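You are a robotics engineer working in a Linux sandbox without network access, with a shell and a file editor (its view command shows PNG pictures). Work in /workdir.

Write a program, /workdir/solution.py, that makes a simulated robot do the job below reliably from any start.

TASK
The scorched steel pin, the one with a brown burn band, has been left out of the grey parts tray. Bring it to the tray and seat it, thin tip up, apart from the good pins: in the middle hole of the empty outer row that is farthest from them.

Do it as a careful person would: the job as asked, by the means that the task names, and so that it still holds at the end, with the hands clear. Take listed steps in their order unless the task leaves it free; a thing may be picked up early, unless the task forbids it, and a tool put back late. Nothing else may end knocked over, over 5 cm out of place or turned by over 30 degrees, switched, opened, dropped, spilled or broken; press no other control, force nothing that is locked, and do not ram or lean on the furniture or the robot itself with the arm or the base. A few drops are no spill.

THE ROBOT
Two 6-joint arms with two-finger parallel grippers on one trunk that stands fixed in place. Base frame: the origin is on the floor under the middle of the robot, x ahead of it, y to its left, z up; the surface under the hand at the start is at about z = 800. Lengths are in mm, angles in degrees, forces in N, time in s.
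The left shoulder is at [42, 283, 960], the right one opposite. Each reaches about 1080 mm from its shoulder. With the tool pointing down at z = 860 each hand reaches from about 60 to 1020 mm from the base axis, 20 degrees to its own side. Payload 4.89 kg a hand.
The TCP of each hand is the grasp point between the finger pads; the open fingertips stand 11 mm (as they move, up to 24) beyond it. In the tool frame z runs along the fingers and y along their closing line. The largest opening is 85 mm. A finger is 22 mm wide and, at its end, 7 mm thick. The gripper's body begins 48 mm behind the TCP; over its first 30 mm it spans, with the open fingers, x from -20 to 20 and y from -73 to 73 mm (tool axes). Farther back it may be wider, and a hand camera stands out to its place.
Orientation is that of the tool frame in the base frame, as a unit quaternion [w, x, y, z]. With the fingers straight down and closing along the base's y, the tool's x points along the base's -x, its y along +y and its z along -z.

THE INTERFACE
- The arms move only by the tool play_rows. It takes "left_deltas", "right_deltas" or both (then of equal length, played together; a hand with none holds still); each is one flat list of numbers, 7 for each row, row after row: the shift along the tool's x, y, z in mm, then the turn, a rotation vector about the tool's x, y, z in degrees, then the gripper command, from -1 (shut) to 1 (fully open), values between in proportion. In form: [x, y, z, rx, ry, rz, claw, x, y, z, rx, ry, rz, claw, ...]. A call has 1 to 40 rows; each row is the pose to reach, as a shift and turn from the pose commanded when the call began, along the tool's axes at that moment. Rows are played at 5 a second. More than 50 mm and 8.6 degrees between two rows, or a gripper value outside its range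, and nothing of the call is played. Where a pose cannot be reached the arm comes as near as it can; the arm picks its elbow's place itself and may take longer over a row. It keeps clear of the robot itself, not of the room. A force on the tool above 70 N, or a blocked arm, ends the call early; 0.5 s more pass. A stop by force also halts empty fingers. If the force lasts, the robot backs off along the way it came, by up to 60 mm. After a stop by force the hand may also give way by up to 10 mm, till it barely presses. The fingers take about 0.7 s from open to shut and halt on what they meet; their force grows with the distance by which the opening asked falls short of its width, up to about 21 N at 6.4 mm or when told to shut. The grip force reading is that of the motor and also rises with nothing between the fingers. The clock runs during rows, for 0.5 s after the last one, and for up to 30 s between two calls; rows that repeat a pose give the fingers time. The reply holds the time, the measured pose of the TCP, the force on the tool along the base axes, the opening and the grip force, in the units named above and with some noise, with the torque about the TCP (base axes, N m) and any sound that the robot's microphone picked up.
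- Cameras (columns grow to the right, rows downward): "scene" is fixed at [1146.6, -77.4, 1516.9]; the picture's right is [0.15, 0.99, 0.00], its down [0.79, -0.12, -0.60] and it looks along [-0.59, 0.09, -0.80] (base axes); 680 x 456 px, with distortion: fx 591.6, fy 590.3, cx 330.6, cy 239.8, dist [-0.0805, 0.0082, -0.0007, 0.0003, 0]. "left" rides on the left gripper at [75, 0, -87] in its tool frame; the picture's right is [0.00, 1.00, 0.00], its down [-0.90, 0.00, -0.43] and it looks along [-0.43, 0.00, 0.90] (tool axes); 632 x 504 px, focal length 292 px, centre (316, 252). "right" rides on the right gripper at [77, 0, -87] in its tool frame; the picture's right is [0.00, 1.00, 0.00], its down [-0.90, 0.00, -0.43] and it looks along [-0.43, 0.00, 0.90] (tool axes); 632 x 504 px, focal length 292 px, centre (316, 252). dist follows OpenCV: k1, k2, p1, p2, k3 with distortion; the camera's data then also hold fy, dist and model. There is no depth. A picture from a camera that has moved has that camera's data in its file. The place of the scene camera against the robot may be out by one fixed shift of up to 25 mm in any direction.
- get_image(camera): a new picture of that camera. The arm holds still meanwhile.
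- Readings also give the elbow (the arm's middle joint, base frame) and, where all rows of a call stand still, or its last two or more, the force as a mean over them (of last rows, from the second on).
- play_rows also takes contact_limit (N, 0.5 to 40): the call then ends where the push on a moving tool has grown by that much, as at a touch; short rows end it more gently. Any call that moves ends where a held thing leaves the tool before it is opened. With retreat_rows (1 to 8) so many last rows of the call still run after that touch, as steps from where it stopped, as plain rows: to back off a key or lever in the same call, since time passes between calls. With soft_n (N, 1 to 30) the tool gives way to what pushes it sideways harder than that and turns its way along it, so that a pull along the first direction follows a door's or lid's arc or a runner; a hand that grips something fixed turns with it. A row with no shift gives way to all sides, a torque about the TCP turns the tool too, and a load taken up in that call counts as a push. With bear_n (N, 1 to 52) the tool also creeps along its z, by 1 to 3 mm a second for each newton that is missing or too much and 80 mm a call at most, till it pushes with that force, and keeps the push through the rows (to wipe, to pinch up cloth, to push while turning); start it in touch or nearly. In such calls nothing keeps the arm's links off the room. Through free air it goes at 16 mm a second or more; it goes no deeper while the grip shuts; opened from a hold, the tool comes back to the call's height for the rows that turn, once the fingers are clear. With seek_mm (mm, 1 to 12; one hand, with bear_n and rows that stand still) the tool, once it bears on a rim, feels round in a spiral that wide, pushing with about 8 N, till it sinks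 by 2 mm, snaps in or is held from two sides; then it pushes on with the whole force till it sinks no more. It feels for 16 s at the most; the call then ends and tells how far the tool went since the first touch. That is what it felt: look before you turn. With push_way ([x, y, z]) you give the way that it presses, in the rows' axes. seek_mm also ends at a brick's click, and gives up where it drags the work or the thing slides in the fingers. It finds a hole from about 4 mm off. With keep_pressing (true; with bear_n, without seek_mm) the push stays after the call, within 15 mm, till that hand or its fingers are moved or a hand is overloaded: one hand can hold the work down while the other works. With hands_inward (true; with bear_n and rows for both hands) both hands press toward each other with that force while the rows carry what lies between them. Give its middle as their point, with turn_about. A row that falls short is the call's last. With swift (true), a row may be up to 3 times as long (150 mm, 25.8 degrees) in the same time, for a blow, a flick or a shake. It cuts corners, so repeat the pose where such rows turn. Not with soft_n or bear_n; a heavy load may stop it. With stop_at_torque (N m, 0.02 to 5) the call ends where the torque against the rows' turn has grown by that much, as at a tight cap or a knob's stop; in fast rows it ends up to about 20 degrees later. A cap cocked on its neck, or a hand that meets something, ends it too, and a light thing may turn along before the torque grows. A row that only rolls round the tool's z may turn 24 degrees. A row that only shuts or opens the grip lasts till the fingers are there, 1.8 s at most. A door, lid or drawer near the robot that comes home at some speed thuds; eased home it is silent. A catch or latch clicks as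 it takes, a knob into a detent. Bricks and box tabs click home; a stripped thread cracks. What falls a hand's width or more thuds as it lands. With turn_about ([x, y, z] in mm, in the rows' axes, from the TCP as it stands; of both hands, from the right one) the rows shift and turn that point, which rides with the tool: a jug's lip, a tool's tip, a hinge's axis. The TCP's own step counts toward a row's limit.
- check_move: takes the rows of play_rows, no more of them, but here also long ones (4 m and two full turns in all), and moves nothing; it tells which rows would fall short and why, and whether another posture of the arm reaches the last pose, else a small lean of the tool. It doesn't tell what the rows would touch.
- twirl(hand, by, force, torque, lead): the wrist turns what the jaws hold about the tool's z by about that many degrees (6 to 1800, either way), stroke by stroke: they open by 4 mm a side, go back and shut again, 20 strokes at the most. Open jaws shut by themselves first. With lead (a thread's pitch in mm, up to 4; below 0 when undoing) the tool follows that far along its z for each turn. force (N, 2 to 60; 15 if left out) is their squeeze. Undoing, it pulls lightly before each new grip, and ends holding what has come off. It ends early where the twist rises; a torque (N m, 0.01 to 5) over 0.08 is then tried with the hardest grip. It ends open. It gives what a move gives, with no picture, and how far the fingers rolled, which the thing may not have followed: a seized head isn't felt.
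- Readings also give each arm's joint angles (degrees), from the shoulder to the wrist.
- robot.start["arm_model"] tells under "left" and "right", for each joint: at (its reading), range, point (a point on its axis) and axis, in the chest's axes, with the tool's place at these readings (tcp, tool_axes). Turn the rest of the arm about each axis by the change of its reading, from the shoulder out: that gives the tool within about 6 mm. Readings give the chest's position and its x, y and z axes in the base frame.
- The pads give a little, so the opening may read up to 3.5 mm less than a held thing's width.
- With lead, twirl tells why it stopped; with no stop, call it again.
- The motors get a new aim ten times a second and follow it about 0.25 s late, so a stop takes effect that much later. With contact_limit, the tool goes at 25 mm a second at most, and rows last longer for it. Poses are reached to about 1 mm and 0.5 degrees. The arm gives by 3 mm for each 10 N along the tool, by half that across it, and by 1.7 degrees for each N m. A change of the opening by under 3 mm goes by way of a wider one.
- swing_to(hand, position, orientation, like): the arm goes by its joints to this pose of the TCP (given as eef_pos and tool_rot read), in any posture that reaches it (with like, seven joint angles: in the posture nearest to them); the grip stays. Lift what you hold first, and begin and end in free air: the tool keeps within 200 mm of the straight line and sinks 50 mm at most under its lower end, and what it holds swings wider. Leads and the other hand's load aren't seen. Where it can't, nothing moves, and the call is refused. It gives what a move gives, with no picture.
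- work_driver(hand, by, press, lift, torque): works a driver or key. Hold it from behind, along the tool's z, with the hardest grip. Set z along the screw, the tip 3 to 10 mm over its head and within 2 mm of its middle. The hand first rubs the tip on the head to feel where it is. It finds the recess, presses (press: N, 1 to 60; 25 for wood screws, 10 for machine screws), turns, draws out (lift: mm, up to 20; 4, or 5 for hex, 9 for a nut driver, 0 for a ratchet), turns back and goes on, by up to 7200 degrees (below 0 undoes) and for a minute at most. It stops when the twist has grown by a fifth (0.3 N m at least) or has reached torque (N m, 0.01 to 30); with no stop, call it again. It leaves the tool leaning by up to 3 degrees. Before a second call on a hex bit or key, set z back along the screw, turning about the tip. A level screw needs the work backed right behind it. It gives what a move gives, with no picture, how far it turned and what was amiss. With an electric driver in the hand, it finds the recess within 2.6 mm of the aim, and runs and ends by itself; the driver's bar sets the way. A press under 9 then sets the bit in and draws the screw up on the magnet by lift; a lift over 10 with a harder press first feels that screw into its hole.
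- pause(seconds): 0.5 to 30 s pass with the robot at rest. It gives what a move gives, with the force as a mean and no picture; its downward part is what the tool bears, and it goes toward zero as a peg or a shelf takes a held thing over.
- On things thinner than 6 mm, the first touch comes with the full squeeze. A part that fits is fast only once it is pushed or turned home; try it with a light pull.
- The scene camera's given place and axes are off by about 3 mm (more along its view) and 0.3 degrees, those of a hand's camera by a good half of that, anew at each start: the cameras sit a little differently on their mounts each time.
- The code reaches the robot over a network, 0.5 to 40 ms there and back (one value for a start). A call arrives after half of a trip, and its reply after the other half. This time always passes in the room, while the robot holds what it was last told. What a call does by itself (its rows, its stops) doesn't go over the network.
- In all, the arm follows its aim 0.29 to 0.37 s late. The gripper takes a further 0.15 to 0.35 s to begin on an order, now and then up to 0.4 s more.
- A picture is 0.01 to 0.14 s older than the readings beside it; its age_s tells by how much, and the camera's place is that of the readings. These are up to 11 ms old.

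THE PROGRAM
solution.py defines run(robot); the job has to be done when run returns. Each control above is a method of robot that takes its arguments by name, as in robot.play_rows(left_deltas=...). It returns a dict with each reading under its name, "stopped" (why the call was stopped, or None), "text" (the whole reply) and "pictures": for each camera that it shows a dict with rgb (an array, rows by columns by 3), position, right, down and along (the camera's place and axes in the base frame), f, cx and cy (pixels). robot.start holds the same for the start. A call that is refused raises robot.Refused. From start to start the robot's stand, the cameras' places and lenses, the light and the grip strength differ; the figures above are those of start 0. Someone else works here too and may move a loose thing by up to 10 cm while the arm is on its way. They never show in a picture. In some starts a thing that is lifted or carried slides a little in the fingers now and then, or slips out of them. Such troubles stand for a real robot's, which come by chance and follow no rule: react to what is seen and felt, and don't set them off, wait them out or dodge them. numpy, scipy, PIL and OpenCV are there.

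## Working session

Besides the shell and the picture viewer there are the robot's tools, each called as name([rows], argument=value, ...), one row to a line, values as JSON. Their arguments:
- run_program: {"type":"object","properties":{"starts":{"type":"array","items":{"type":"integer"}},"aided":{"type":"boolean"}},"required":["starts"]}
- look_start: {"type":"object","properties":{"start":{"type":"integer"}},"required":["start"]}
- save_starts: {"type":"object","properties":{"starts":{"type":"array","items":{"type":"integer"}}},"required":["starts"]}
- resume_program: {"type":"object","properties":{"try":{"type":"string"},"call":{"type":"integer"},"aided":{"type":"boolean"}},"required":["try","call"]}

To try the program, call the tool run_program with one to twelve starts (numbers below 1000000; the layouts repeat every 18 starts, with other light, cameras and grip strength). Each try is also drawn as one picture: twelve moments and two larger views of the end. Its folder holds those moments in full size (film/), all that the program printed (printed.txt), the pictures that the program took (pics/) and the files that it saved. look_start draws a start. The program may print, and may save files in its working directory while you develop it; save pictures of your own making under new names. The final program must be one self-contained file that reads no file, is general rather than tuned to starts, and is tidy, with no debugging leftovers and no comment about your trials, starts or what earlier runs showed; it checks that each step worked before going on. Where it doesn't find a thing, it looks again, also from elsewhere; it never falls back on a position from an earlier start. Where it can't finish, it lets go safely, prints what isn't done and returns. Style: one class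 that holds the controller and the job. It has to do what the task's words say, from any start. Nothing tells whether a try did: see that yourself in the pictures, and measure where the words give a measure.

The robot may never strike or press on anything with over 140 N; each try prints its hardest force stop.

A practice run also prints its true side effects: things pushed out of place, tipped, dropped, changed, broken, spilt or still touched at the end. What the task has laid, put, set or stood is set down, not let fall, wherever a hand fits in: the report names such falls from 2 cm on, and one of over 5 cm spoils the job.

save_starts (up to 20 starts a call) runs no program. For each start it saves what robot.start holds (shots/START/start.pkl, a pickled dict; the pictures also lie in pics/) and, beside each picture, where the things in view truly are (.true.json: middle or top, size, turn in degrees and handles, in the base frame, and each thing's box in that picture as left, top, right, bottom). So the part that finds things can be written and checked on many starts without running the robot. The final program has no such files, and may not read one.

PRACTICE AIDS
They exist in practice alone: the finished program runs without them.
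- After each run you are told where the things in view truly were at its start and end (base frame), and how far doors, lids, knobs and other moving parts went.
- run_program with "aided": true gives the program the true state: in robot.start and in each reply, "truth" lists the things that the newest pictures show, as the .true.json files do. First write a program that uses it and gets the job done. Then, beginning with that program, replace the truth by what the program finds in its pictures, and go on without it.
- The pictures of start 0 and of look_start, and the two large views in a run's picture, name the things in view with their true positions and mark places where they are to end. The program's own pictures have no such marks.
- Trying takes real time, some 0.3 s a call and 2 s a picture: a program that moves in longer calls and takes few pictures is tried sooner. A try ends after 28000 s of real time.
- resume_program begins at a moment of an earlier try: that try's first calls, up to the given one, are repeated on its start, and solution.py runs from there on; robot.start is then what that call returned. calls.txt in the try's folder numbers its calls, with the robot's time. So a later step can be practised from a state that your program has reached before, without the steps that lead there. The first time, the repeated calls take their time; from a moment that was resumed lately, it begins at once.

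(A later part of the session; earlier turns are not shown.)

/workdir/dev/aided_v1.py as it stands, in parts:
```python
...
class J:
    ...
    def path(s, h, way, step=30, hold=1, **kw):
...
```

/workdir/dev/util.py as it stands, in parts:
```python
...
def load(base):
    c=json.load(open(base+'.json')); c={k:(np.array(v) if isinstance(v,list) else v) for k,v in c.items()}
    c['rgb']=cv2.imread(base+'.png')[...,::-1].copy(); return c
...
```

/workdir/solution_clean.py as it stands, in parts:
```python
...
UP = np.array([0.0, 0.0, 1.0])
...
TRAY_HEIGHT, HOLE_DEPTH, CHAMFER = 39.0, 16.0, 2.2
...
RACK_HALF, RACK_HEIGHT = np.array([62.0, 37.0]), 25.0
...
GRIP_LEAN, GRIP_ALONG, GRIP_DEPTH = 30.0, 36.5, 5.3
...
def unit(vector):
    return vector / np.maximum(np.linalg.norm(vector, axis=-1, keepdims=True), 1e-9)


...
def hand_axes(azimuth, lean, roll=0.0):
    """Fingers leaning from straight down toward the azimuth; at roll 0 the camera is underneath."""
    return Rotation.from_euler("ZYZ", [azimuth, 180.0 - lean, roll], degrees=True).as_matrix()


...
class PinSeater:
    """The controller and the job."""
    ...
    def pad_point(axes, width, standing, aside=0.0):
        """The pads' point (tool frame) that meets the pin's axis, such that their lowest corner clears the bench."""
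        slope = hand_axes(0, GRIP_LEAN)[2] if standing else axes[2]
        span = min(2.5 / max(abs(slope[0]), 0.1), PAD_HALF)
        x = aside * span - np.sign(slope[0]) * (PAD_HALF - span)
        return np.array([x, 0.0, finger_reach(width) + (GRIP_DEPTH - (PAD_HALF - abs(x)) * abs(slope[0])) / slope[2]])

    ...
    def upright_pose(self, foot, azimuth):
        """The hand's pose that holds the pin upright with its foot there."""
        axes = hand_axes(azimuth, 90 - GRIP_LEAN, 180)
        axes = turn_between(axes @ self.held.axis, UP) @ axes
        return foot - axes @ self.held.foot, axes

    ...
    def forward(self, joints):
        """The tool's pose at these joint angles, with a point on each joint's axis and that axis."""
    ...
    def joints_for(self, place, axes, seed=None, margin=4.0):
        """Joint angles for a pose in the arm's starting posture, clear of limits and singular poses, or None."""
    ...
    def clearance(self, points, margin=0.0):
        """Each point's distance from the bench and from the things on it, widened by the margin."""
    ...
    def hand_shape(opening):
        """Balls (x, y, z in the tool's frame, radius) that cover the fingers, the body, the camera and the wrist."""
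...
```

View /workdir/dev/a.png

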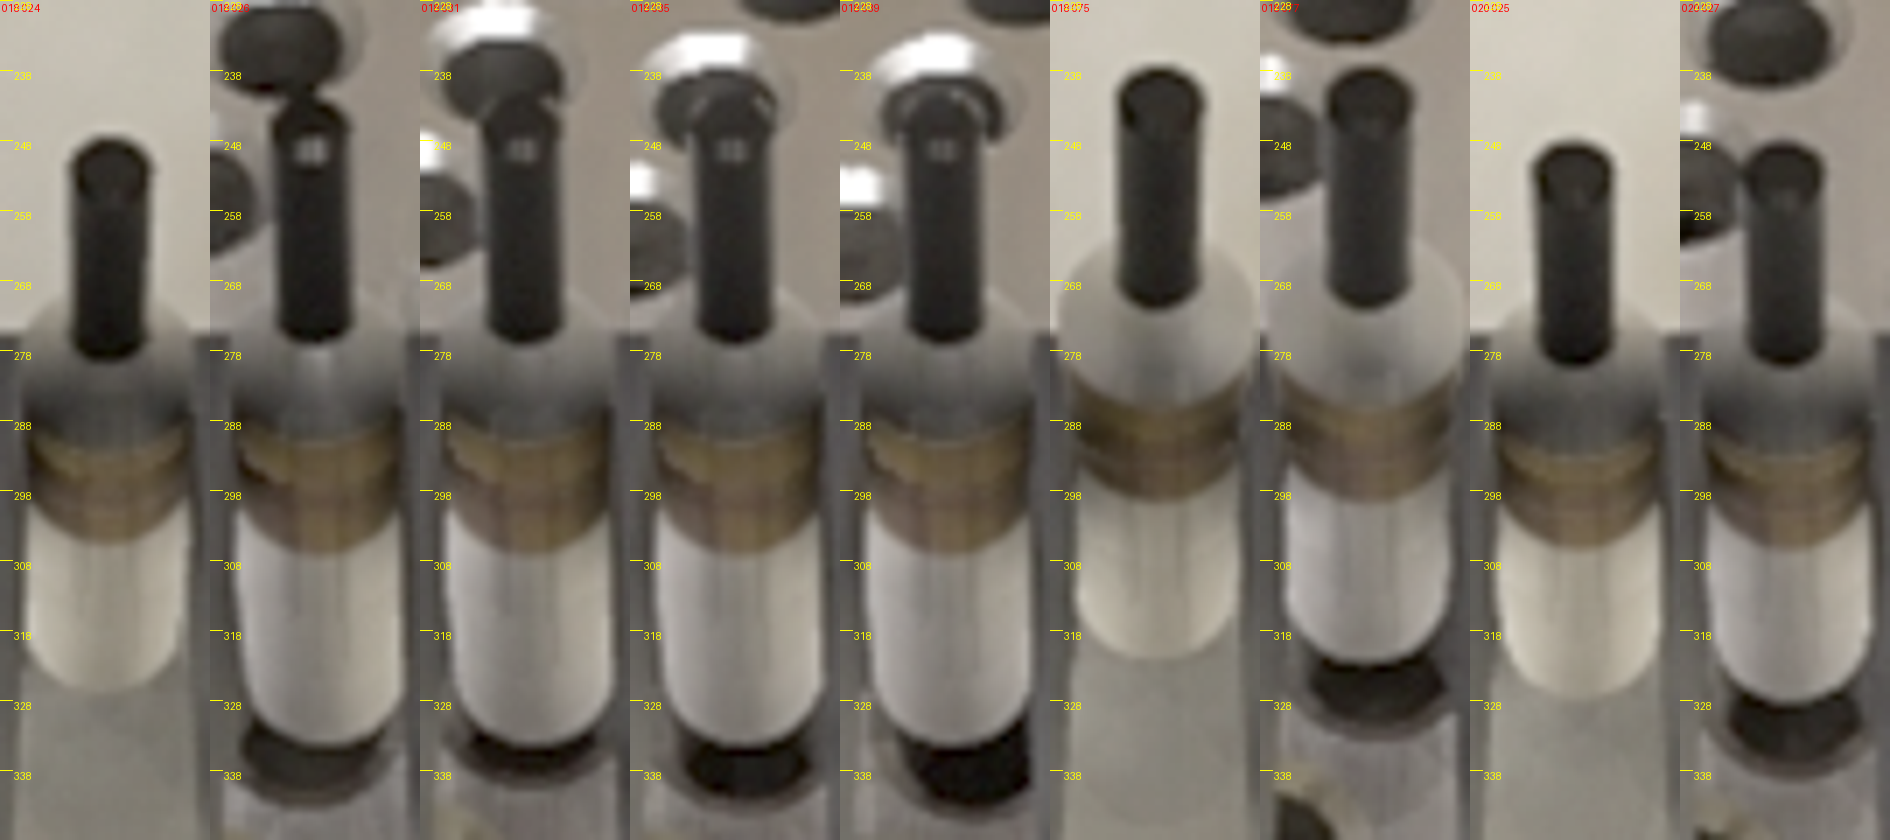

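```bash
cd /workdir && cat > dev/t_clear.py <<'E'
import sys,json,pickle,glob,numpy as np
sys.path[:0]=['dev','.']
import solution_clean as S
from solution_clean import *
from types import SimpleNamespace as NS
D=pickle.load(open('shots/408/start.pkl','rb')); P=S.PinSeater(NS(start=D,Refused=KeyError))
def links(place,axes):
    j=P.joints_for(place,axes)
    if j is None: return None
    points=P.forward(j)[2]
    L=np.vstack([np.linspace(points[2], points[3], 6), np.linspace(points[3], points[4], 3),
                           np.linspace(points[4], points[5], 3), points[3] + 20 * unit(points[3] - points[4]),
                           points[4] - 20 * unit(points[5] - points[4])])
    c=P.clearance(L); return c.min(),points[3]
for goal in ((875,-126),(925,-176),(925,-126)):
    P.tray=NS(origin=np.array([*goal,839.]),yaw=0.,first_filled_row=6)
    P.rack=NS(middle=np.array([goal[0]-110,goal[1]+396,0.]),yaw=90.,half=RACK_HALF,top=825.)
    print(goal)
    for lean in (18,21,24,27,30,36,42):
        a=hand_axes(0,lean); axis=a.T@np.array([-1.,0,0]); pad=P.pad_point(hand_axes(0,30),12.,True)
        P.held=NS(axis=axis,foot=pad-GRIP_ALONG*axis)
        row=''
        for az in (-65,-55,-45,-38,-30,-15,0,30,55):
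            pl,ax=P.upright_pose(P.tray.origin-HOLE_DEPTH*UP,az); r=links(pl,ax)
            hand=P.hand_shape(26.); hc=(P.clearance(pl+hand[:,:3]@ax.T)-hand[:,3]).min()
            row+=f' {az}:'+('  --      ' if r is None else f'{r[0]:4.0f}/{hc:3.0f} x{r[1][0]:.0f}')
        print(' lean',lean,row)
E
python3 dev/t_clear.py; cat shots/408/pics/000_scene.true.json | head -c 2500
```

```text
(875, -126)
 lean 18  -65:  21/  2 x755 -55:  18/  2 x730 -45:  --       -38:  --       -30:  --       -15:  --       0:  33/  2 x664 30:  --       55:  --      
 lean 21  -65:  38/  2 x752 -55:  33/  2 x728 -45:  36/  2 x706 -38:  --       -30:  --       -15:  --       0:  50/  2 x664 30:  --       55:  --      
 lean 24  -65:  54/  2 x750 -55:  49/  2 x726 -45:  50/  2 x705 -38:  --       -30:  --       -15:  --       0:  66/  2 x664 30:  --       55:  --      
 lean 27  -65:  70/  2 x748 -55:  65/  2 x725 -45:  65/  2 x705 -38:  --       -30:  --       -15:  --       0:  83/  2 x665 30:  --       55:  --      
 lean 30  -65:  86/  2 x747 -55:  80/  2 x725 -45:  79/  2 x705 -38:  --       -30:  --       -15:  --       0:  99/  2 x667 30: 132/  2 x688 55:  --      
 lean 36  -65: 117/  3 x748 -55: 110/  3 x727 -45: 109/  3 x708 -38: 115/  3 x698 -30:  --       -15:  --       0: 131/  3 x673 30: 150/  3 x695 55:  --      
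 lean 42  -65: 131/  4 x751 -55: 137/  4 x732 -45: 138/  4 x714 -38: 143/  4 x704 -30:  --       -15: 157/  4 x684 0: 162/  4 x681 30:  --       55:  --      
(925, -176)
 lean 18  -65:  20/  2 x813 -55:  17/  2 x787 -45:  --       -38:  --       -30:  --       -15:  --       0:  --       30:  --       55:  --      
 lean 21  -65:  37/  2 x810 -55:  33/  2 x784 -45:  --       -38:  --       -30:  --       -15:  --       0:  --       30:  --       55:  --      
 lean 24  -65:  53/  2 x807 -55:  48/  2 x783 -45:  48/  2 x760 -38:  --       -30:  --       -15:  --       0:  66/  2 x716 30:  --       55:  --      
 lean 27  -65:  69/  2 x805 -55:  64/  2 x782 -45:  63/  2 x760 -38:  --       -30:  --       -15:  --       0:  83/  2 x717 30:  --       55:  --      
 lean 30  -65:  85/  2 x805 -55:  79/  2 x781 -45:  78/  2 x761 -38:  --       -30:  --       -15:  --       0:  99/  2 x718 30:  --       55:  --      
 lean 36  -65: 116/  3 x805 -55: 109/  3 x783 -45: 108/  3 x764 -38:  --       -30:  --       -15: 126/  3 x728 0: 132/  3 x725 30:  --       55:  --      
 lean 42  -65: 131/  4 x808 -55: 137/  4 x788 -45: 138/  4 x770 -38:  --       -30:  --       -15: 157/  4 x737 0:  --       30:  --       55:  --      
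(925, -126)
 lean 18  -65:  22/  2 x803 -55:  18/  2 x777 -45:  --       -38:  --       -30:  --       -15:  --       0:  33/  2 x710 30:  --       55:  --      
 lean 21  -65:  38/  2 x799 -55:  34/  2 x775 -45:  37/  2 x753 -38:  --       -30:  --       -15:  --       0:  49/  2 x710 30:  --       55:  --      
 lean 24  -65:  55/  2 x797 -55:  49/  2 x773 -45:  51/  2 x752 -38:  --       -30:  --       -15:  --       0:  66/  2 x710 30:  --       55:  --      
 lean 27  -65:  71/  2 x795 -55:  65/  2 x772 -45:  66/  2 x751 -38:  --       -30:  --       -15:  --       0:  82/  2 x711 30:  --       55:  --      
 lean 30  -65:  87/  2 x794 -55:  80/  2 x772 -45:  80/  2 x752 -38:  --       -30:  --       -15:  --       0:  98/  2 x713 30:  --       55:  --      
 lean 36  -65: 118/  3 x795 -55: 111/  3 x774 -45: 110/  3 x755 -38: 116/  3 x744 -30:  --       -15:  --       0: 131/  3 x719 30:  --       55:  --      
 lean 42  -65: 131/  4 x798 -55: 137/  4 x778 -45: 139/  4 x761 -38: 143/  4 x751 -30:  --       -15:  --       0: 162/  4 x727 30:  --       55:  --      
{"time_s": 0.0, "things": [{"name": "scorched pin", "centre": [798.0, 150.0, 806.0], "size": [12.0, 12.0, 65.0], "yaw": -90.0, "tilt": 90, "foot_top_z": [800.0, 812.0], "box": [453, 297, 473, 340]}, {"name": "tray front row centre hole", "top": [875.0, -126.0, 823.0], "size": [13.0, 13.0], "yaw": -89.0}, {"name": "pin rack", "centre": [765.0, 270.0, 812.0], "size": [125.0, 75.0, 25.0], "yaw": -90.0, "tilt": 0, "foot_top_z": [800.0, 825.0], "box": [484, 250, 586, 316]}, {"name": "sponge", "centre": [420.0, -590.0, 816.0], "corners": [[458.0, -628.0, 803.0], [440.0, -540.0, 803.0], [381.0, -552.0, 803.0], [400.0, -640.0, 829.0]], "top_z": 832.0}]}
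```

View /workdir/shots/408/pics/000_scene.png

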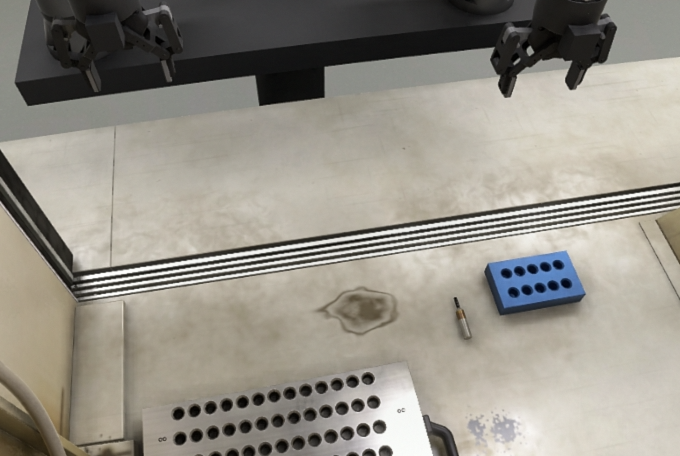

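```bash
cd /workdir && python3 - <<'E'
import glob,re,numpy as np
L=[]
for f in sorted(glob.glob('runs/01[2-9]_*/log.txt')+glob.glob('runs/02*/log.txt')):
    row=[]
    for l in open(f):
        if ' measure_held_pin ->' in l:
            m=re.search(r'axis=\[([^\]]*)\]',l); a=np.array(eval(m.group(1))); row.append(round(float(np.degrees(np.arctan2(-a[2],a[0])))))
        elif ' measure_held_pin !!' in l: row.append('X')
    print(f[5:-8],row)
E
grep -h "left the tool\|changed by\|blocked" -r runs/0*/log.txt | sed 's/.*\] //' | sed 's/[0-9.]\+/N/g' | sort | uniq -c | sort -rn | head -20
```

```text
012_start211 [29, 29, 29, 29]
012_start213 [31, 31, 30, 30]
012_start214 [29, 30, 30, 30, 30, 31, 31, 30, 30, 31]
012_start215 [31, 31]
012_start216 [32, 32, 39, 38, 36, 34, 33, 32, 30, 27, 27]
012_start217 [31, 31, 30, 30]
012_start218 [33, 32, 32, 33, 32, 32, 32]
013_start213 [31, 31, 31, 31]
013_start214 [29, 29, 29, 29, 29]
013_start215 [31, 31, 31]
013_start216 [31, 31, 31, 31, 30, 30]
013_start217 [31, 31, 30]
013_start218 [32, 29, 29]
014_start300 [30, 30, 29]
014_start301 [30, 30, 30]
014_start302 [30, 30]
014_start303 [31, 30, 30, 30, 30, 30, 30]
014_start304 [31, 31]
014_start305 [30, 30, 30]
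014_start306 [31, 31, 31, 30]
014_start307 [31, 31, 30]
014_start308 [29, 29, 29, 29]
014_start309 [31, 31, 31, 31]
014_start310 [31, 30, 30, 30]
014_start311 [31, 31, 31, 31]
015_start312 [31, 30, 30]
015_start313 [31, 31, 31]
015_start314 [31, 31, 30, 30]
015_start315 [31, 31]
015_start316 [30, 30, 30]
015_start317 [31, 31, 31]
015_start318 [31, 31, 31, 31]
015_start319 [31, 30, 30]
015_start320 [30, 31, 30]
015_start321 [30, 31, 30]
015_start322 [31, 31, 30, 29]
015_start323 [31, 31, 31]
016_start201 [31, 31, 31]
016_start204 [31, 31, 31]
016_start210 [30, 30, 30]
016_start215 [31]
016_start216 [31, 31]
016_start217 [31, 30, 30]
017_start200 [31, 31, 31]
017_start201 [30, 30, 30]
017_start202 [31, 31]
017_start204 [31, 31, 31]
017_start207 [30, 30, 30]
017_start211 [29, 29, 29, 29, 29, 29, 29]
017_start215 [32, 30, 30]
017_start217 [30, 31, 31, 30]
020_start408 [31, 30]
    187 wN qN N stopped in row N (left hand): the force on the tool changed by as muc [Ns]
     57 wN qN N stopped in row N (left hand): the force on the tool changed by as much [Ns]
     25 wN qN -N stopped in row N (left hand): the force on the tool changed by as muc [Ns]
     18 w N g N stopped in row N (left hand): the force on the tool changed by as much as was asked; the commanded pose now lies on the row's line, as far along as the tool got
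      5 wN qN -N stopped in row N (left hand): the force on the tool changed by as much [Ns]
      2 wN qN N stopped in row N (left hand): the arm was blocked (forearm on somethin [Ns]
      2 w N g N stopped in row N (left hand): the held thing left the tool; the commanded pose is now the measured one
      2 stopped in row N (left hand): the force on the tool changed by as muc [Ns]
      1 N play !! stopped in row N (left hand): the held thing left the tool; the commanded pose is now the measured one
```

```bash
cd /workdir && for r in 021 022 023; do echo == $r; cat runs/${r}_start408/printed.txt | head -40; done; cat runs/021_start408/solution.py
```

```text
== 021
{'t': 52.5, 'left_eef_pos': [865.9, -106.4, 878.0], 'left_tool_rot': [0.287, 0.704, -0.449, 0.47], 'left_wrist_force': [-2.3, -0.5, -1.9], 'left_joint angles': [14.8, 68.3, 0.0, 57.3, 182.5, 46.0, 154.5], 'left_width': 11.9, 'stopped': 'stopped in row 23 (left hand): the arm was blocked (forearm on something outside); the commanded pose is now the measured one'}
scene [('scorched pin', [876.0, -126.0, 869.0])]
right [('scorched pin', [876.0, -126.0, 869.0]), ('pin rack', [767.0, 269.0, 812.0])]
left [('scorched pin', [876.0, -126.0, 869.0])]
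== 022
{'t': 77.3, 'left_eef_pos': [874.7, -109.3, 885.9], 'left_tool_rot': [0.285, 0.696, -0.447, 0.485], 'left_wrist_force': [0.2, -0.5, -1.2], 'left_joint angles': [14.9, 69.5, 0.0, 54.7, 183.4, 46.0, 155.3], 'left_width': 11.9, 'stopped': 'stopped in row 18 (left hand): the arm was blocked (forearm on something outside); the commanded pose is now the measured one'}
scene [('scorched pin', [885.0, -129.0, 878.0])]
right [('scorched pin', [885.0, -129.0, 878.0])]
left [('scorched pin', [885.0, -129.0, 878.0])]
== 023
{'t': 85.4, 'left_eef_pos': [880.1, -109.3, 903.2], 'left_tool_rot': [0.279, 0.686, -0.449, 0.5], 'left_wrist_force': [0.0, -0.4, -1.1], 'left_joint angles': [14.8, 69.2, 0.0, 53.5, 184.1, 46.2, 155.2], 'left_width': 11.9, 'stopped': 'stopped in row 11 (left hand): the arm was blocked (forearm on something outside); the commanded pose is now the measured one'}
scene [('scorched pin', [891.0, -129.0, 895.0])]
right [('scorched pin', [891.0, -129.0, 895.0])]
left [('scorched pin', [891.0, -129.0, 895.0])]
def run(robot):
    s=robot.start
    print({k:s.get(k) for k in('t','left_eef_pos','left_tool_rot','left_wrist_force','left_joint angles','left_width','stopped')})
    for c in('scene','right','left'):
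        r=robot.get_image(camera=c)
        print(c,[(t['name'],t['centre']) for t in r.get('truth',[]) if t['name'] in('pin rack','scorched pin')])
```

```bash
cd /workdir && grep -h " insert ->" runs/01[4-9]*/log.txt runs/02*/log.txt | sed 's/.*foot-goal //' | awk '{print $1}' | tr '\n' ' '; echo; for f in runs/01[4-5]*/log.txt runs/020*/log.txt; do grep "update_tray -> True" $f | sed 's/.*origin=\[\([^]]*\)\].*/\1/' | awk -F, '{printf "%s ",$3}'; echo; done; cat dev/f.sh; cat dev/scen1.txt; cat dev/scen2.txt; cat dev/stage.py
```

```text
[0.1,1.0,-15.6] [-0.0,0.1,-15.1] [0.6,0.3,-15.9] [0.7,0.0,-16.3] [0.7,0.0,-16.5] [0.9,-0.1,-17.4] [0.6,0.7,-14.1] [0.0,-0.7,-17.9] [-0.2,-0.1,-16.8] [0.8,0.7,-17.1] [0.3,0.5,-16.2] [0.1,0.1,-15.7] [-0.1,-0.7,-15.3] [0.3,-1.8,-16.1] [-0.8,0.2,-15.0] [0.3,0.9,-16.3] [0.3,-0.0,-16.7] [-1.0,0.2,-15.9] [-0.8,0.8,-17.0] [0.6,-1.4,-14.9] [-0.1,-0.4,-12.8] [1.2,0.2,-15.0] [0.9,-0.1,-15.6] [-0.2,0.1,-15.7] [-0.1,-0.1,-13.6] [0.8,-0.2,-17.0] [-0.0,-0.6,-17.3] [0.3,-0.4,-14.9] [0.8,-1.1,-17.7] [0.5,1.0,-14.0] [-0.1,0.9,-14.3] [-0.1,0.4,-15.2] [1.0,-0.0,-17.1] [-0.6,1.0,-15.9] [-0.3,0.0,-15.6] [0.4,-0.1,-14.2] [0.4,-0.5,-17.6] [1.5,-0.4,-13.9] 
840.9 840.5 839.5 839.0 839.0 838.7 
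838.6 838.2 838.4 838.2 
839.1 838.3 838.0 
837.5 836.9 837.3 836.9 836.9 837.1 837.2 837.0 
838.3 838.2 838.1 
838.9 838.6 838.5 838.6 
835.4 835.4 835.3 835.1 
838.3 837.6 837.8 837.6 
837.8 837.9 838.3 837.8 
843.2 842.5 842.5 842.4 842.7 
839.1 838.6 838.9 839.0 838.9 
839.5 838.9 839.2 839.0 839.2 
839.4 838.9 838.8 838.8 
838.5 838.1 838.1 838.0 
835.8 836.2 836.0 835.9 
840.1 839.7 839.6 
840.7 840.2 839.2 838.7 838.9 838.6 
839.0 838.7 838.5 838.3 
837.3 836.8 836.9 836.7 836.8 
836.5 836.2 836.1 836.1 
834.6 835.0 834.8 
840.7 841.6 837.7 838.1 837.4 
835.2 835.3 835.6 835.1 
839.6 839.2 839.5 839.6 839.0 838.9 838.8 
834.1 834.1 834.0 
sed -e 's/ F\[[^]]*\]//; s/ \[[0-9.]*s\]$//; s/stopped in row/row/; s/(left hand): the force.*//; s/standing=False//; s/look -> view/look/; s/play -> /play /; s/ rack {.*//; s/ q7 [-0-9.]*//; s/{.fingers_as_marks.: True}/M/' | cut -c1-160
{200:('R',(0,-72),180,'end'),204:('E',(-14,120),90,'end'),206:('E',(-12,60),0,'across',800.,(35,0),6.),207:('E',(-5,60),180,'across',800.,(35,0),55.7),
201:('G',(15,60),170,'across',839.),210:('stand',None),211:('G',(-215,200),100,'across',806.),
215:('drop','insert',0.8),216:('drop','line_up',0.0),217:('drop','insert',0.5)}{200:('force',(45,15,24.)),201:('force',(25,45,9.)),202:('force',(45,45,38.)),
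204:('force',(45,60,24.,44.5),'G',(15,60),170,'across',839.),207:('force',(45,45,9.),'G',(25,40),-10,'across',839.),
215:('drop','insert',0.8),217:('drop','insert',0.7),211:('drop','insert',0.85)}
# ---- staging of awkward situations (practice only) ----
def _lay(S,xy,yaw,mode,z=800.0,slide=None,along=None):
    off=np.zeros(3) if slide is None else np.array([*slide,0.0])
    def target(axes,foot,axis):
        turned=rotation((yaw-bearing(axes@axis))*UP)@axes
        return np.array([*xy,z+6.0])-turned@(foot+32.5*axis),turned
    def grips(p):
        out=[]
        for g in PinSeater.grips(S,p):
            if (g.width>60)!=(mode=='end') or (along and abs(g.along-along)>1): continue
            pl,tu=target(g.axes,g.axes.T@(p.foot-g.place),g.axes.T@p.axis)
            if S.is_free(pl-off+60*UP,tu,g.opening) and S.is_free(pl+3*UP,tu,g.width+7,margin=-5) and S.is_free(g.place+3*UP,g.axes,g.opening):
                g.for_seating=True; out.append(g)
        return out
    S.grips=grips
    for _ in range(4):
        try:
            S.pick_up(S.find_pin()); h=S.held
            place,turned=target(h.level_axes,h.foot,h.axis)
            S.travel(place-off+60*UP,turned); break
        except RuntimeError as e: print('staging:',e); S.let_go()
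    if slide is not None:
        S.move(place-off+1.5*UP,step=8); S.move(place+1.5*UP,step=5,contact_limit=6)
    else: S.move(place+8*UP,step=8,contact_limit=4)
    S.move(S.pose()[0]-16*UP,step=1,contact_limit=3)
    S.held=None; S.set_opening(h.width+7); S.move(S.pose()[0]+60*UP-off/4,step=6)
def _stand(S,cell):
    pin=S.find_pin(); S.pick_up(pin); S.turn_upright()
    if cell is None:
        S.move(S.pose()[0]-30*UP,step=1.5,contact_limit=3); S.release(); return
    S.check_before_seating(); S.travel(*S.upright_pose(S.tray.origin+14*UP,S.seating_azimuth())); S.line_up(S.seating_azimuth())
    S.move(S.pose()[0]+S.hole_at(S.tray,cell)-S.tray.origin,step=10)
    p,a=S.pose(); S.move(p-8*UP,step=1,contact_limit=5)
    p,a=S.pose(); S.play([(p,a)]*2,bear_n=10,seek_mm=4,push_way=(a.T@-UP).tolist()); S.release()
def _drop(when,delay):
    """Open the fingers in mid-move, once, as a slip would."""
    f=getattr(PinSeater,when); done=[]
    def g(self,*a,**k):
        if done: return f(self,*a,**k)
        done.append(1); real=self.robot.play_rows; first=[]
        def pr(**kw):
            if not first:
                first.append(1); rows=np.array(kw['left_deltas']).reshape(-1,7); i=int(delay*(len(rows)-1))
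                rows[i:,6]=-0.55; rows=np.vstack([rows,[rows[-1]]*5]); rows[-3:,6]=-1
                kw=dict(left_deltas=rows[:40].ravel().tolist())
            return real(**kw)
        self.robot.play_rows=pr
        try: return f(self,*a,**k)
        finally: self.robot.play_rows=real
    setattr(PinSeater,when,g)
def _force(skew,lean,along,opening=None,roll=None):
    real=PinSeater.grips; lay=PinSeater.lay_down
    def grips(self,p):
        return [g for g in real(self,p) if g.width==12 and abs(abs(g.axes[:,1]@p.axis)-np.sin(np.radians(skew)))<.02 and g.along==along
                and abs(-g.axes[2,2]-np.cos(np.radians(lean)))<.02 and (opening is None or abs(g.opening-opening)<1) and (roll is None or (g.axes[2,0]>0)==(roll==180))]
    def lay_down(self): PinSeater.grips=real; return lay(self)
    PinSeater.grips=grips; PinSeater.lay_down=lay_down
def _setup(r):
    sc=_setup0(r)
    if sc: _force(*sc)
def _setup0(r):
    key=min(_STARTS,key=lambda s:np.linalg.norm(np.subtract(_STARTS[s],[*r.start['left_eef_pos'],*r.start['right_eef_pos']])))
    sc=_SCEN.get(key)
    if sc is None: return
    print('SCENARIO',sc)
    if sc[0]=='drop': return _drop(*sc[1:])
    then=None
    if sc[0]=='force':
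        then=sc[1]; sc=sc[2:]
        if not sc: return then
    S=PinSeater(r); home=S.pose(); S.make_room(); S.find_tray()
    G=_GOAL[key]; R=G+[-110,396]; E=G-[15.5,0]
    if sc[0]=='stand': _stand(S,sc[1])
    else: _lay(S,dict(G=G,R=R,E=E)[sc[0]]+sc[1],*sc[2:])
    S.travel(np.minimum(home[0],[600,230,2000]),home[1],85.0)
    st=dict(S.state); st['arm_model']=r.start['arm_model']; st['chest position']=r.start['chest position']
    st['pictures']={c:r.get_image(camera=c)['pictures'][c] for c in('scene','right','left')}
    print('STAGED',r.tr,'after call',r.n); r.start=st; _LOG.append('======== staged')
    return then
```

```bash
cd /workdir && for f in runs/01[2-7]*/log.txt; do grep "update_tray" $f | tail -1 | sed 's/.* rack //; s/half.*//' ; done | sort | uniq -c | sort -rn | awk '{print $2,$3}' | tr '\n' ' '; echo; cat dev/t_cover2.py; cat dev/t_plan.py; nproc; ls dev
```

```text
{middle=[817.6,268.8,0.0] yaw=89.84 {middle=[817.3,267.3,0.0] yaw=90.97 {middle=[817.0,221.8,0.0] yaw=90.21 {middle=[816.8,220.3,0.0] yaw=90.12 {middle=[816.6,267.7,0.0] yaw=90.40 {middle=[816.5,219.9,0.0] yaw=89.75 {middle=[816.4,270.4,0.0] yaw=90.47 {middle=[816.3,268.9,0.0] yaw=90.08 {middle=[816.2,220.5,0.0] yaw=89.85 {middle=[816.0,268.6,0.0] yaw=89.84 {middle=[815.9,269.1,0.0] yaw=90.17 {middle=[815.8,269.7,0.0] yaw=90.18 {middle=[815.6,269.2,0.0] yaw=89.86 {middle=[815.4,270.2,0.0] yaw=90.02 {middle=[815.4,219.7,0.0] yaw=90.23 {middle=[814.9,219.2,0.0] yaw=90.73 {middle=[814.8,267.9,0.0] yaw=90.08 {middle=[814.7,269.0,0.0] yaw=89.94 {middle=[814.5,220.8,0.0] yaw=90.47 {middle=[814.5,220.7,0.0] yaw=90.36 {middle=[814.3,220.7,0.0] yaw=90.06 {middle=[814.2,220.7,0.0] yaw=90.05 {middle=[814.1,269.8,0.0] yaw=89.74 {middle=[813.9,269.2,0.0] yaw=90.84 {middle=[813.8,218.2,0.0] yaw=89.99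 {middle=[813.7,269.2,0.0] yaw=90.38 {middle=[813.7,268.9,0.0] yaw=90.58 {middle=[813.6,218.2,0.0] yaw=91.33 {middle=[813.5,271.5,0.0] yaw=90.08 {middle=[813.5,268.7,0.0] yaw=91.24 {middle=[813.4,265.6,0.0] yaw=89.92 {middle=[813.3,267.5,0.0] yaw=90.14 {middle=[812.2,268.0,0.0] yaw=90.16 {middle=[811.7,271.6,0.0] yaw=89.76 {middle=[811.3,218.9,0.0] yaw=90.13 {middle=[811.0,270.0,0.0] yaw=90.68 {middle=[771.9,283.3,0.0] yaw=91.16 {middle=[767.3,269.2,0.0] yaw=90.02 {middle=[767.1,270.3,0.0] yaw=89.70 {middle=[766.5,266.6,0.0] yaw=89.94 {middle=[766.2,266.2,0.0] yaw=90.19 {middle=[764.9,268.9,0.0] yaw=90.67 {middle=[764.6,270.1,0.0] yaw=90.04 {middle=[764.2,268.3,0.0] yaw=91.80 {middle=[764.0,267.6,0.0] yaw=90.83 {middle=[763.8,269.4,0.0] yaw=89.86 {middle=[763.7,270.3,0.0] yaw=90.04 {middle=[763.5,269.8,0.0] yaw=89.88 {middle=[763.2,270.5,0.0] yaw=89.54 {middle=[763.1,270.2,0.0] yaw=90.00 {middle=[763.0,269.6,0.0] yaw=90.39 
import sys; sys.path[:0]=['dev','.']
from t_plan import *
from t_cover import samples
if __name__=='__main__':
    A=samples(); R=Pool(2).map(job,A,2); A=np.array(A); ok=np.array([not r[1].startswith('!') for r in R])
    for L in range(3):
        for z in(845,806): m=(A[:,0]==L)&(A[:,3]==z); print(L,z,ok[m].mean().round(2))
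    for a,r in zip(A,R):
        if r[1][0]=='!' or max(eval(r[1]))>=164 or len(eval(r[1]))>3: print(a.round(0),r[1],round(r[2]))
import os; os.environ['OMP_NUM_THREADS']='1'; os.environ['OPENBLAS_NUM_THREADS']='1'
import sys,pickle,time,io,contextlib,numpy as np,cv2
cv2.setNumThreads(1)
sys.path[:0]=['dev','.']
import solution_clean as S
from solution_clean import *
from types import SimpleNamespace as NS
from multiprocessing import Pool
D=pickle.load(open('shots/0/start.pkl','rb'))
GO=[(875,-126),(925,-176),(925,-126)]
class Sim(S.PinSeater):
    def __init__(s,goal,pin):
        super().__init__(NS(start=D,Refused=KeyError)); s.state=dict(D); s.true=pin; s.goal=np.array([*goal,839.]); s.ranks=[]; s.errs=[]
        s.rack=NS(middle=np.array([goal[0]-110,goal[1]+396,0.]),yaw=90.,half=RACK_HALF,top=825.); s.done=False; s.pp={h:S.PinSeater.pose(s,h) for h in('left','right')}
    def update_rack(s,v): pass
    @staticmethod
    def view_of(p,o=None): return None
    def pose(s,hand='left'): return s.pp[hand] if hasattr(s,'pp') else super().pose(hand)
    def play(s,poses,hand='left',**o):
        s.pp[hand]=s.aim[hand]=poses[-1]
        s.state['left_width']=max(s.opening,s.gw) if getattr(s,'gw',0) else s.opening
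        return False
    def look(s,*a,**k): return NS(shows_tray=True)
    def spot_tray(s,v): return NS(origin=s.goal.copy(),yaw=1.0,first_filled_row=6)
    def spot_pin(s,v,e=None): return NS(**vars(s.true))
    def close_in(s,pin,grip): s.move(grip.place,grip.axes); s.gw=grip.width; s.ranks.append(grip.rank); return pin
    def measure_held_pin(s,v): pass
    def update_tray(s,v): return True
    def lay_down(s):
        h=s.held; super().lay_down(); s.gw=0; pose=s.pose(); f=pose[0]+pose[1]@h.foot; f[2]=806
        s.true=NS(foot=f,axis=pose[1]@h.axis,standing=False)
    def insert(s):
        az=s.seating_azimuth(); s.travel(*s.upright_pose(s.tray.origin+14*UP,az)); s.move(*s.upright_pose(s.tray.origin-16*UP,az)); s.gw=0
    def is_seated(s):
        axes = hand_axes(s.seating_azimuth(), 90 - GRIP_LEAN, 180)
        s.travel(s.tray.origin + 35 * UP - 70 * axes[:, 2], axes, PICK_OPENING); return True
def job(a):
    L,x,y,z,yaw=a; g=GO[L]; ax=heading(float(yaw)) if yaw is not None else UP
    pin=NS(foot=np.array([g[0]+x,g[1]+y,z])-(32.5*ax if yaw is not None else 0),axis=ax,standing=yaw is None)
    P=Sim(g,pin); t=time.process_time()
    if z<830 and yaw is not None:
        pts=pin.foot+np.linspace(0,65,8)[:,None]*ax
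        if box_distance(P.rack,pts).min()<5.9: return a,'-',0
    try:
        for k in range(4):
            if P.attempt(): return a,str(P.ranks),time.process_time()-t
        return a,'!loop',0
    except RuntimeError as e: return a,'!'+str(e)+str(P.ranks),time.process_time()-t
if __name__=='__main__':
    mode=sys.argv[1]; L=int(sys.argv[2])
    xs,ys,z={'bench':([-60,-40,-25,-15],[-40,40,120,170],806.),'tray':([0,30,60,100],[-120,-60,0,60,120],845.),
      'rack':([-190,-160,-140,-110,-80,-60,-20],[290,305,315,325,345,380],806.)}[mode]
    yaws=[180,135,90,45,0,-45,-90,-135] if mode!='rack' else [180,165,150,-165,-150,90,-90,0]
    A=[(L,x,y,z,w) for x in xs for y in ys for w in yaws]
    R=Pool(os.cpu_count()).map(job,A,4); res={a:r for a,r,t in R}
    codes={}
    def c(r):
        if r=='-': return '-'
        if r[0]=='!': return codes.setdefault(r.split('[')[0]+('(held)' if not r.endswith('[]') else ''),'ABCDEFGH'[len(codes)])
        k=eval(r); return '.' if len(k)==1 else ('e' if k[0]>=110 else 'r') if len(k)<3 else '3'
    print('yaws',yaws); print('     '+' '.join(f'{y:8d}' for y in ys))
    for x in xs: print(f'{x:4d} '+' '.join(''.join(c(res[(L,x,y,z,w)]) for w in yaws) for y in ys))
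    print(codes,'max cpu',max(t for a,r,t in R))
2
a.png
aided_v1.py
b.png
build.py
clean_v14.py
clean_v16.py
clean_v2.py
clean_v3.py
cover2.txt
f.sh
feat.pkl
final_v18.py
head.py
kin.py
m_left0.png
m_left1.png
m_right0.png
m_right1.png
m_scene0.png
m_scene1.png
mkset.py
mont.py
pic.py
res.pkl
res_old.pkl
scen1.txt
scen2.txt
set.pkl
stage.py
t1.py
t2.py
t3.py
t4.py
t5.py
t6.py
t7.py
t8.py
t_323.py
t_408.py
t_clear.py
t_cover.py
t_cover2.py
t_dbg.py
t_feat.py
t_feat2.py
t_lv.py
t_plan.py
t_rack.py
t_show.py
t_spot.py
t_start.py
t_why.py
t_x.py
tv.py
util.py
vision.py
wrap.py
```

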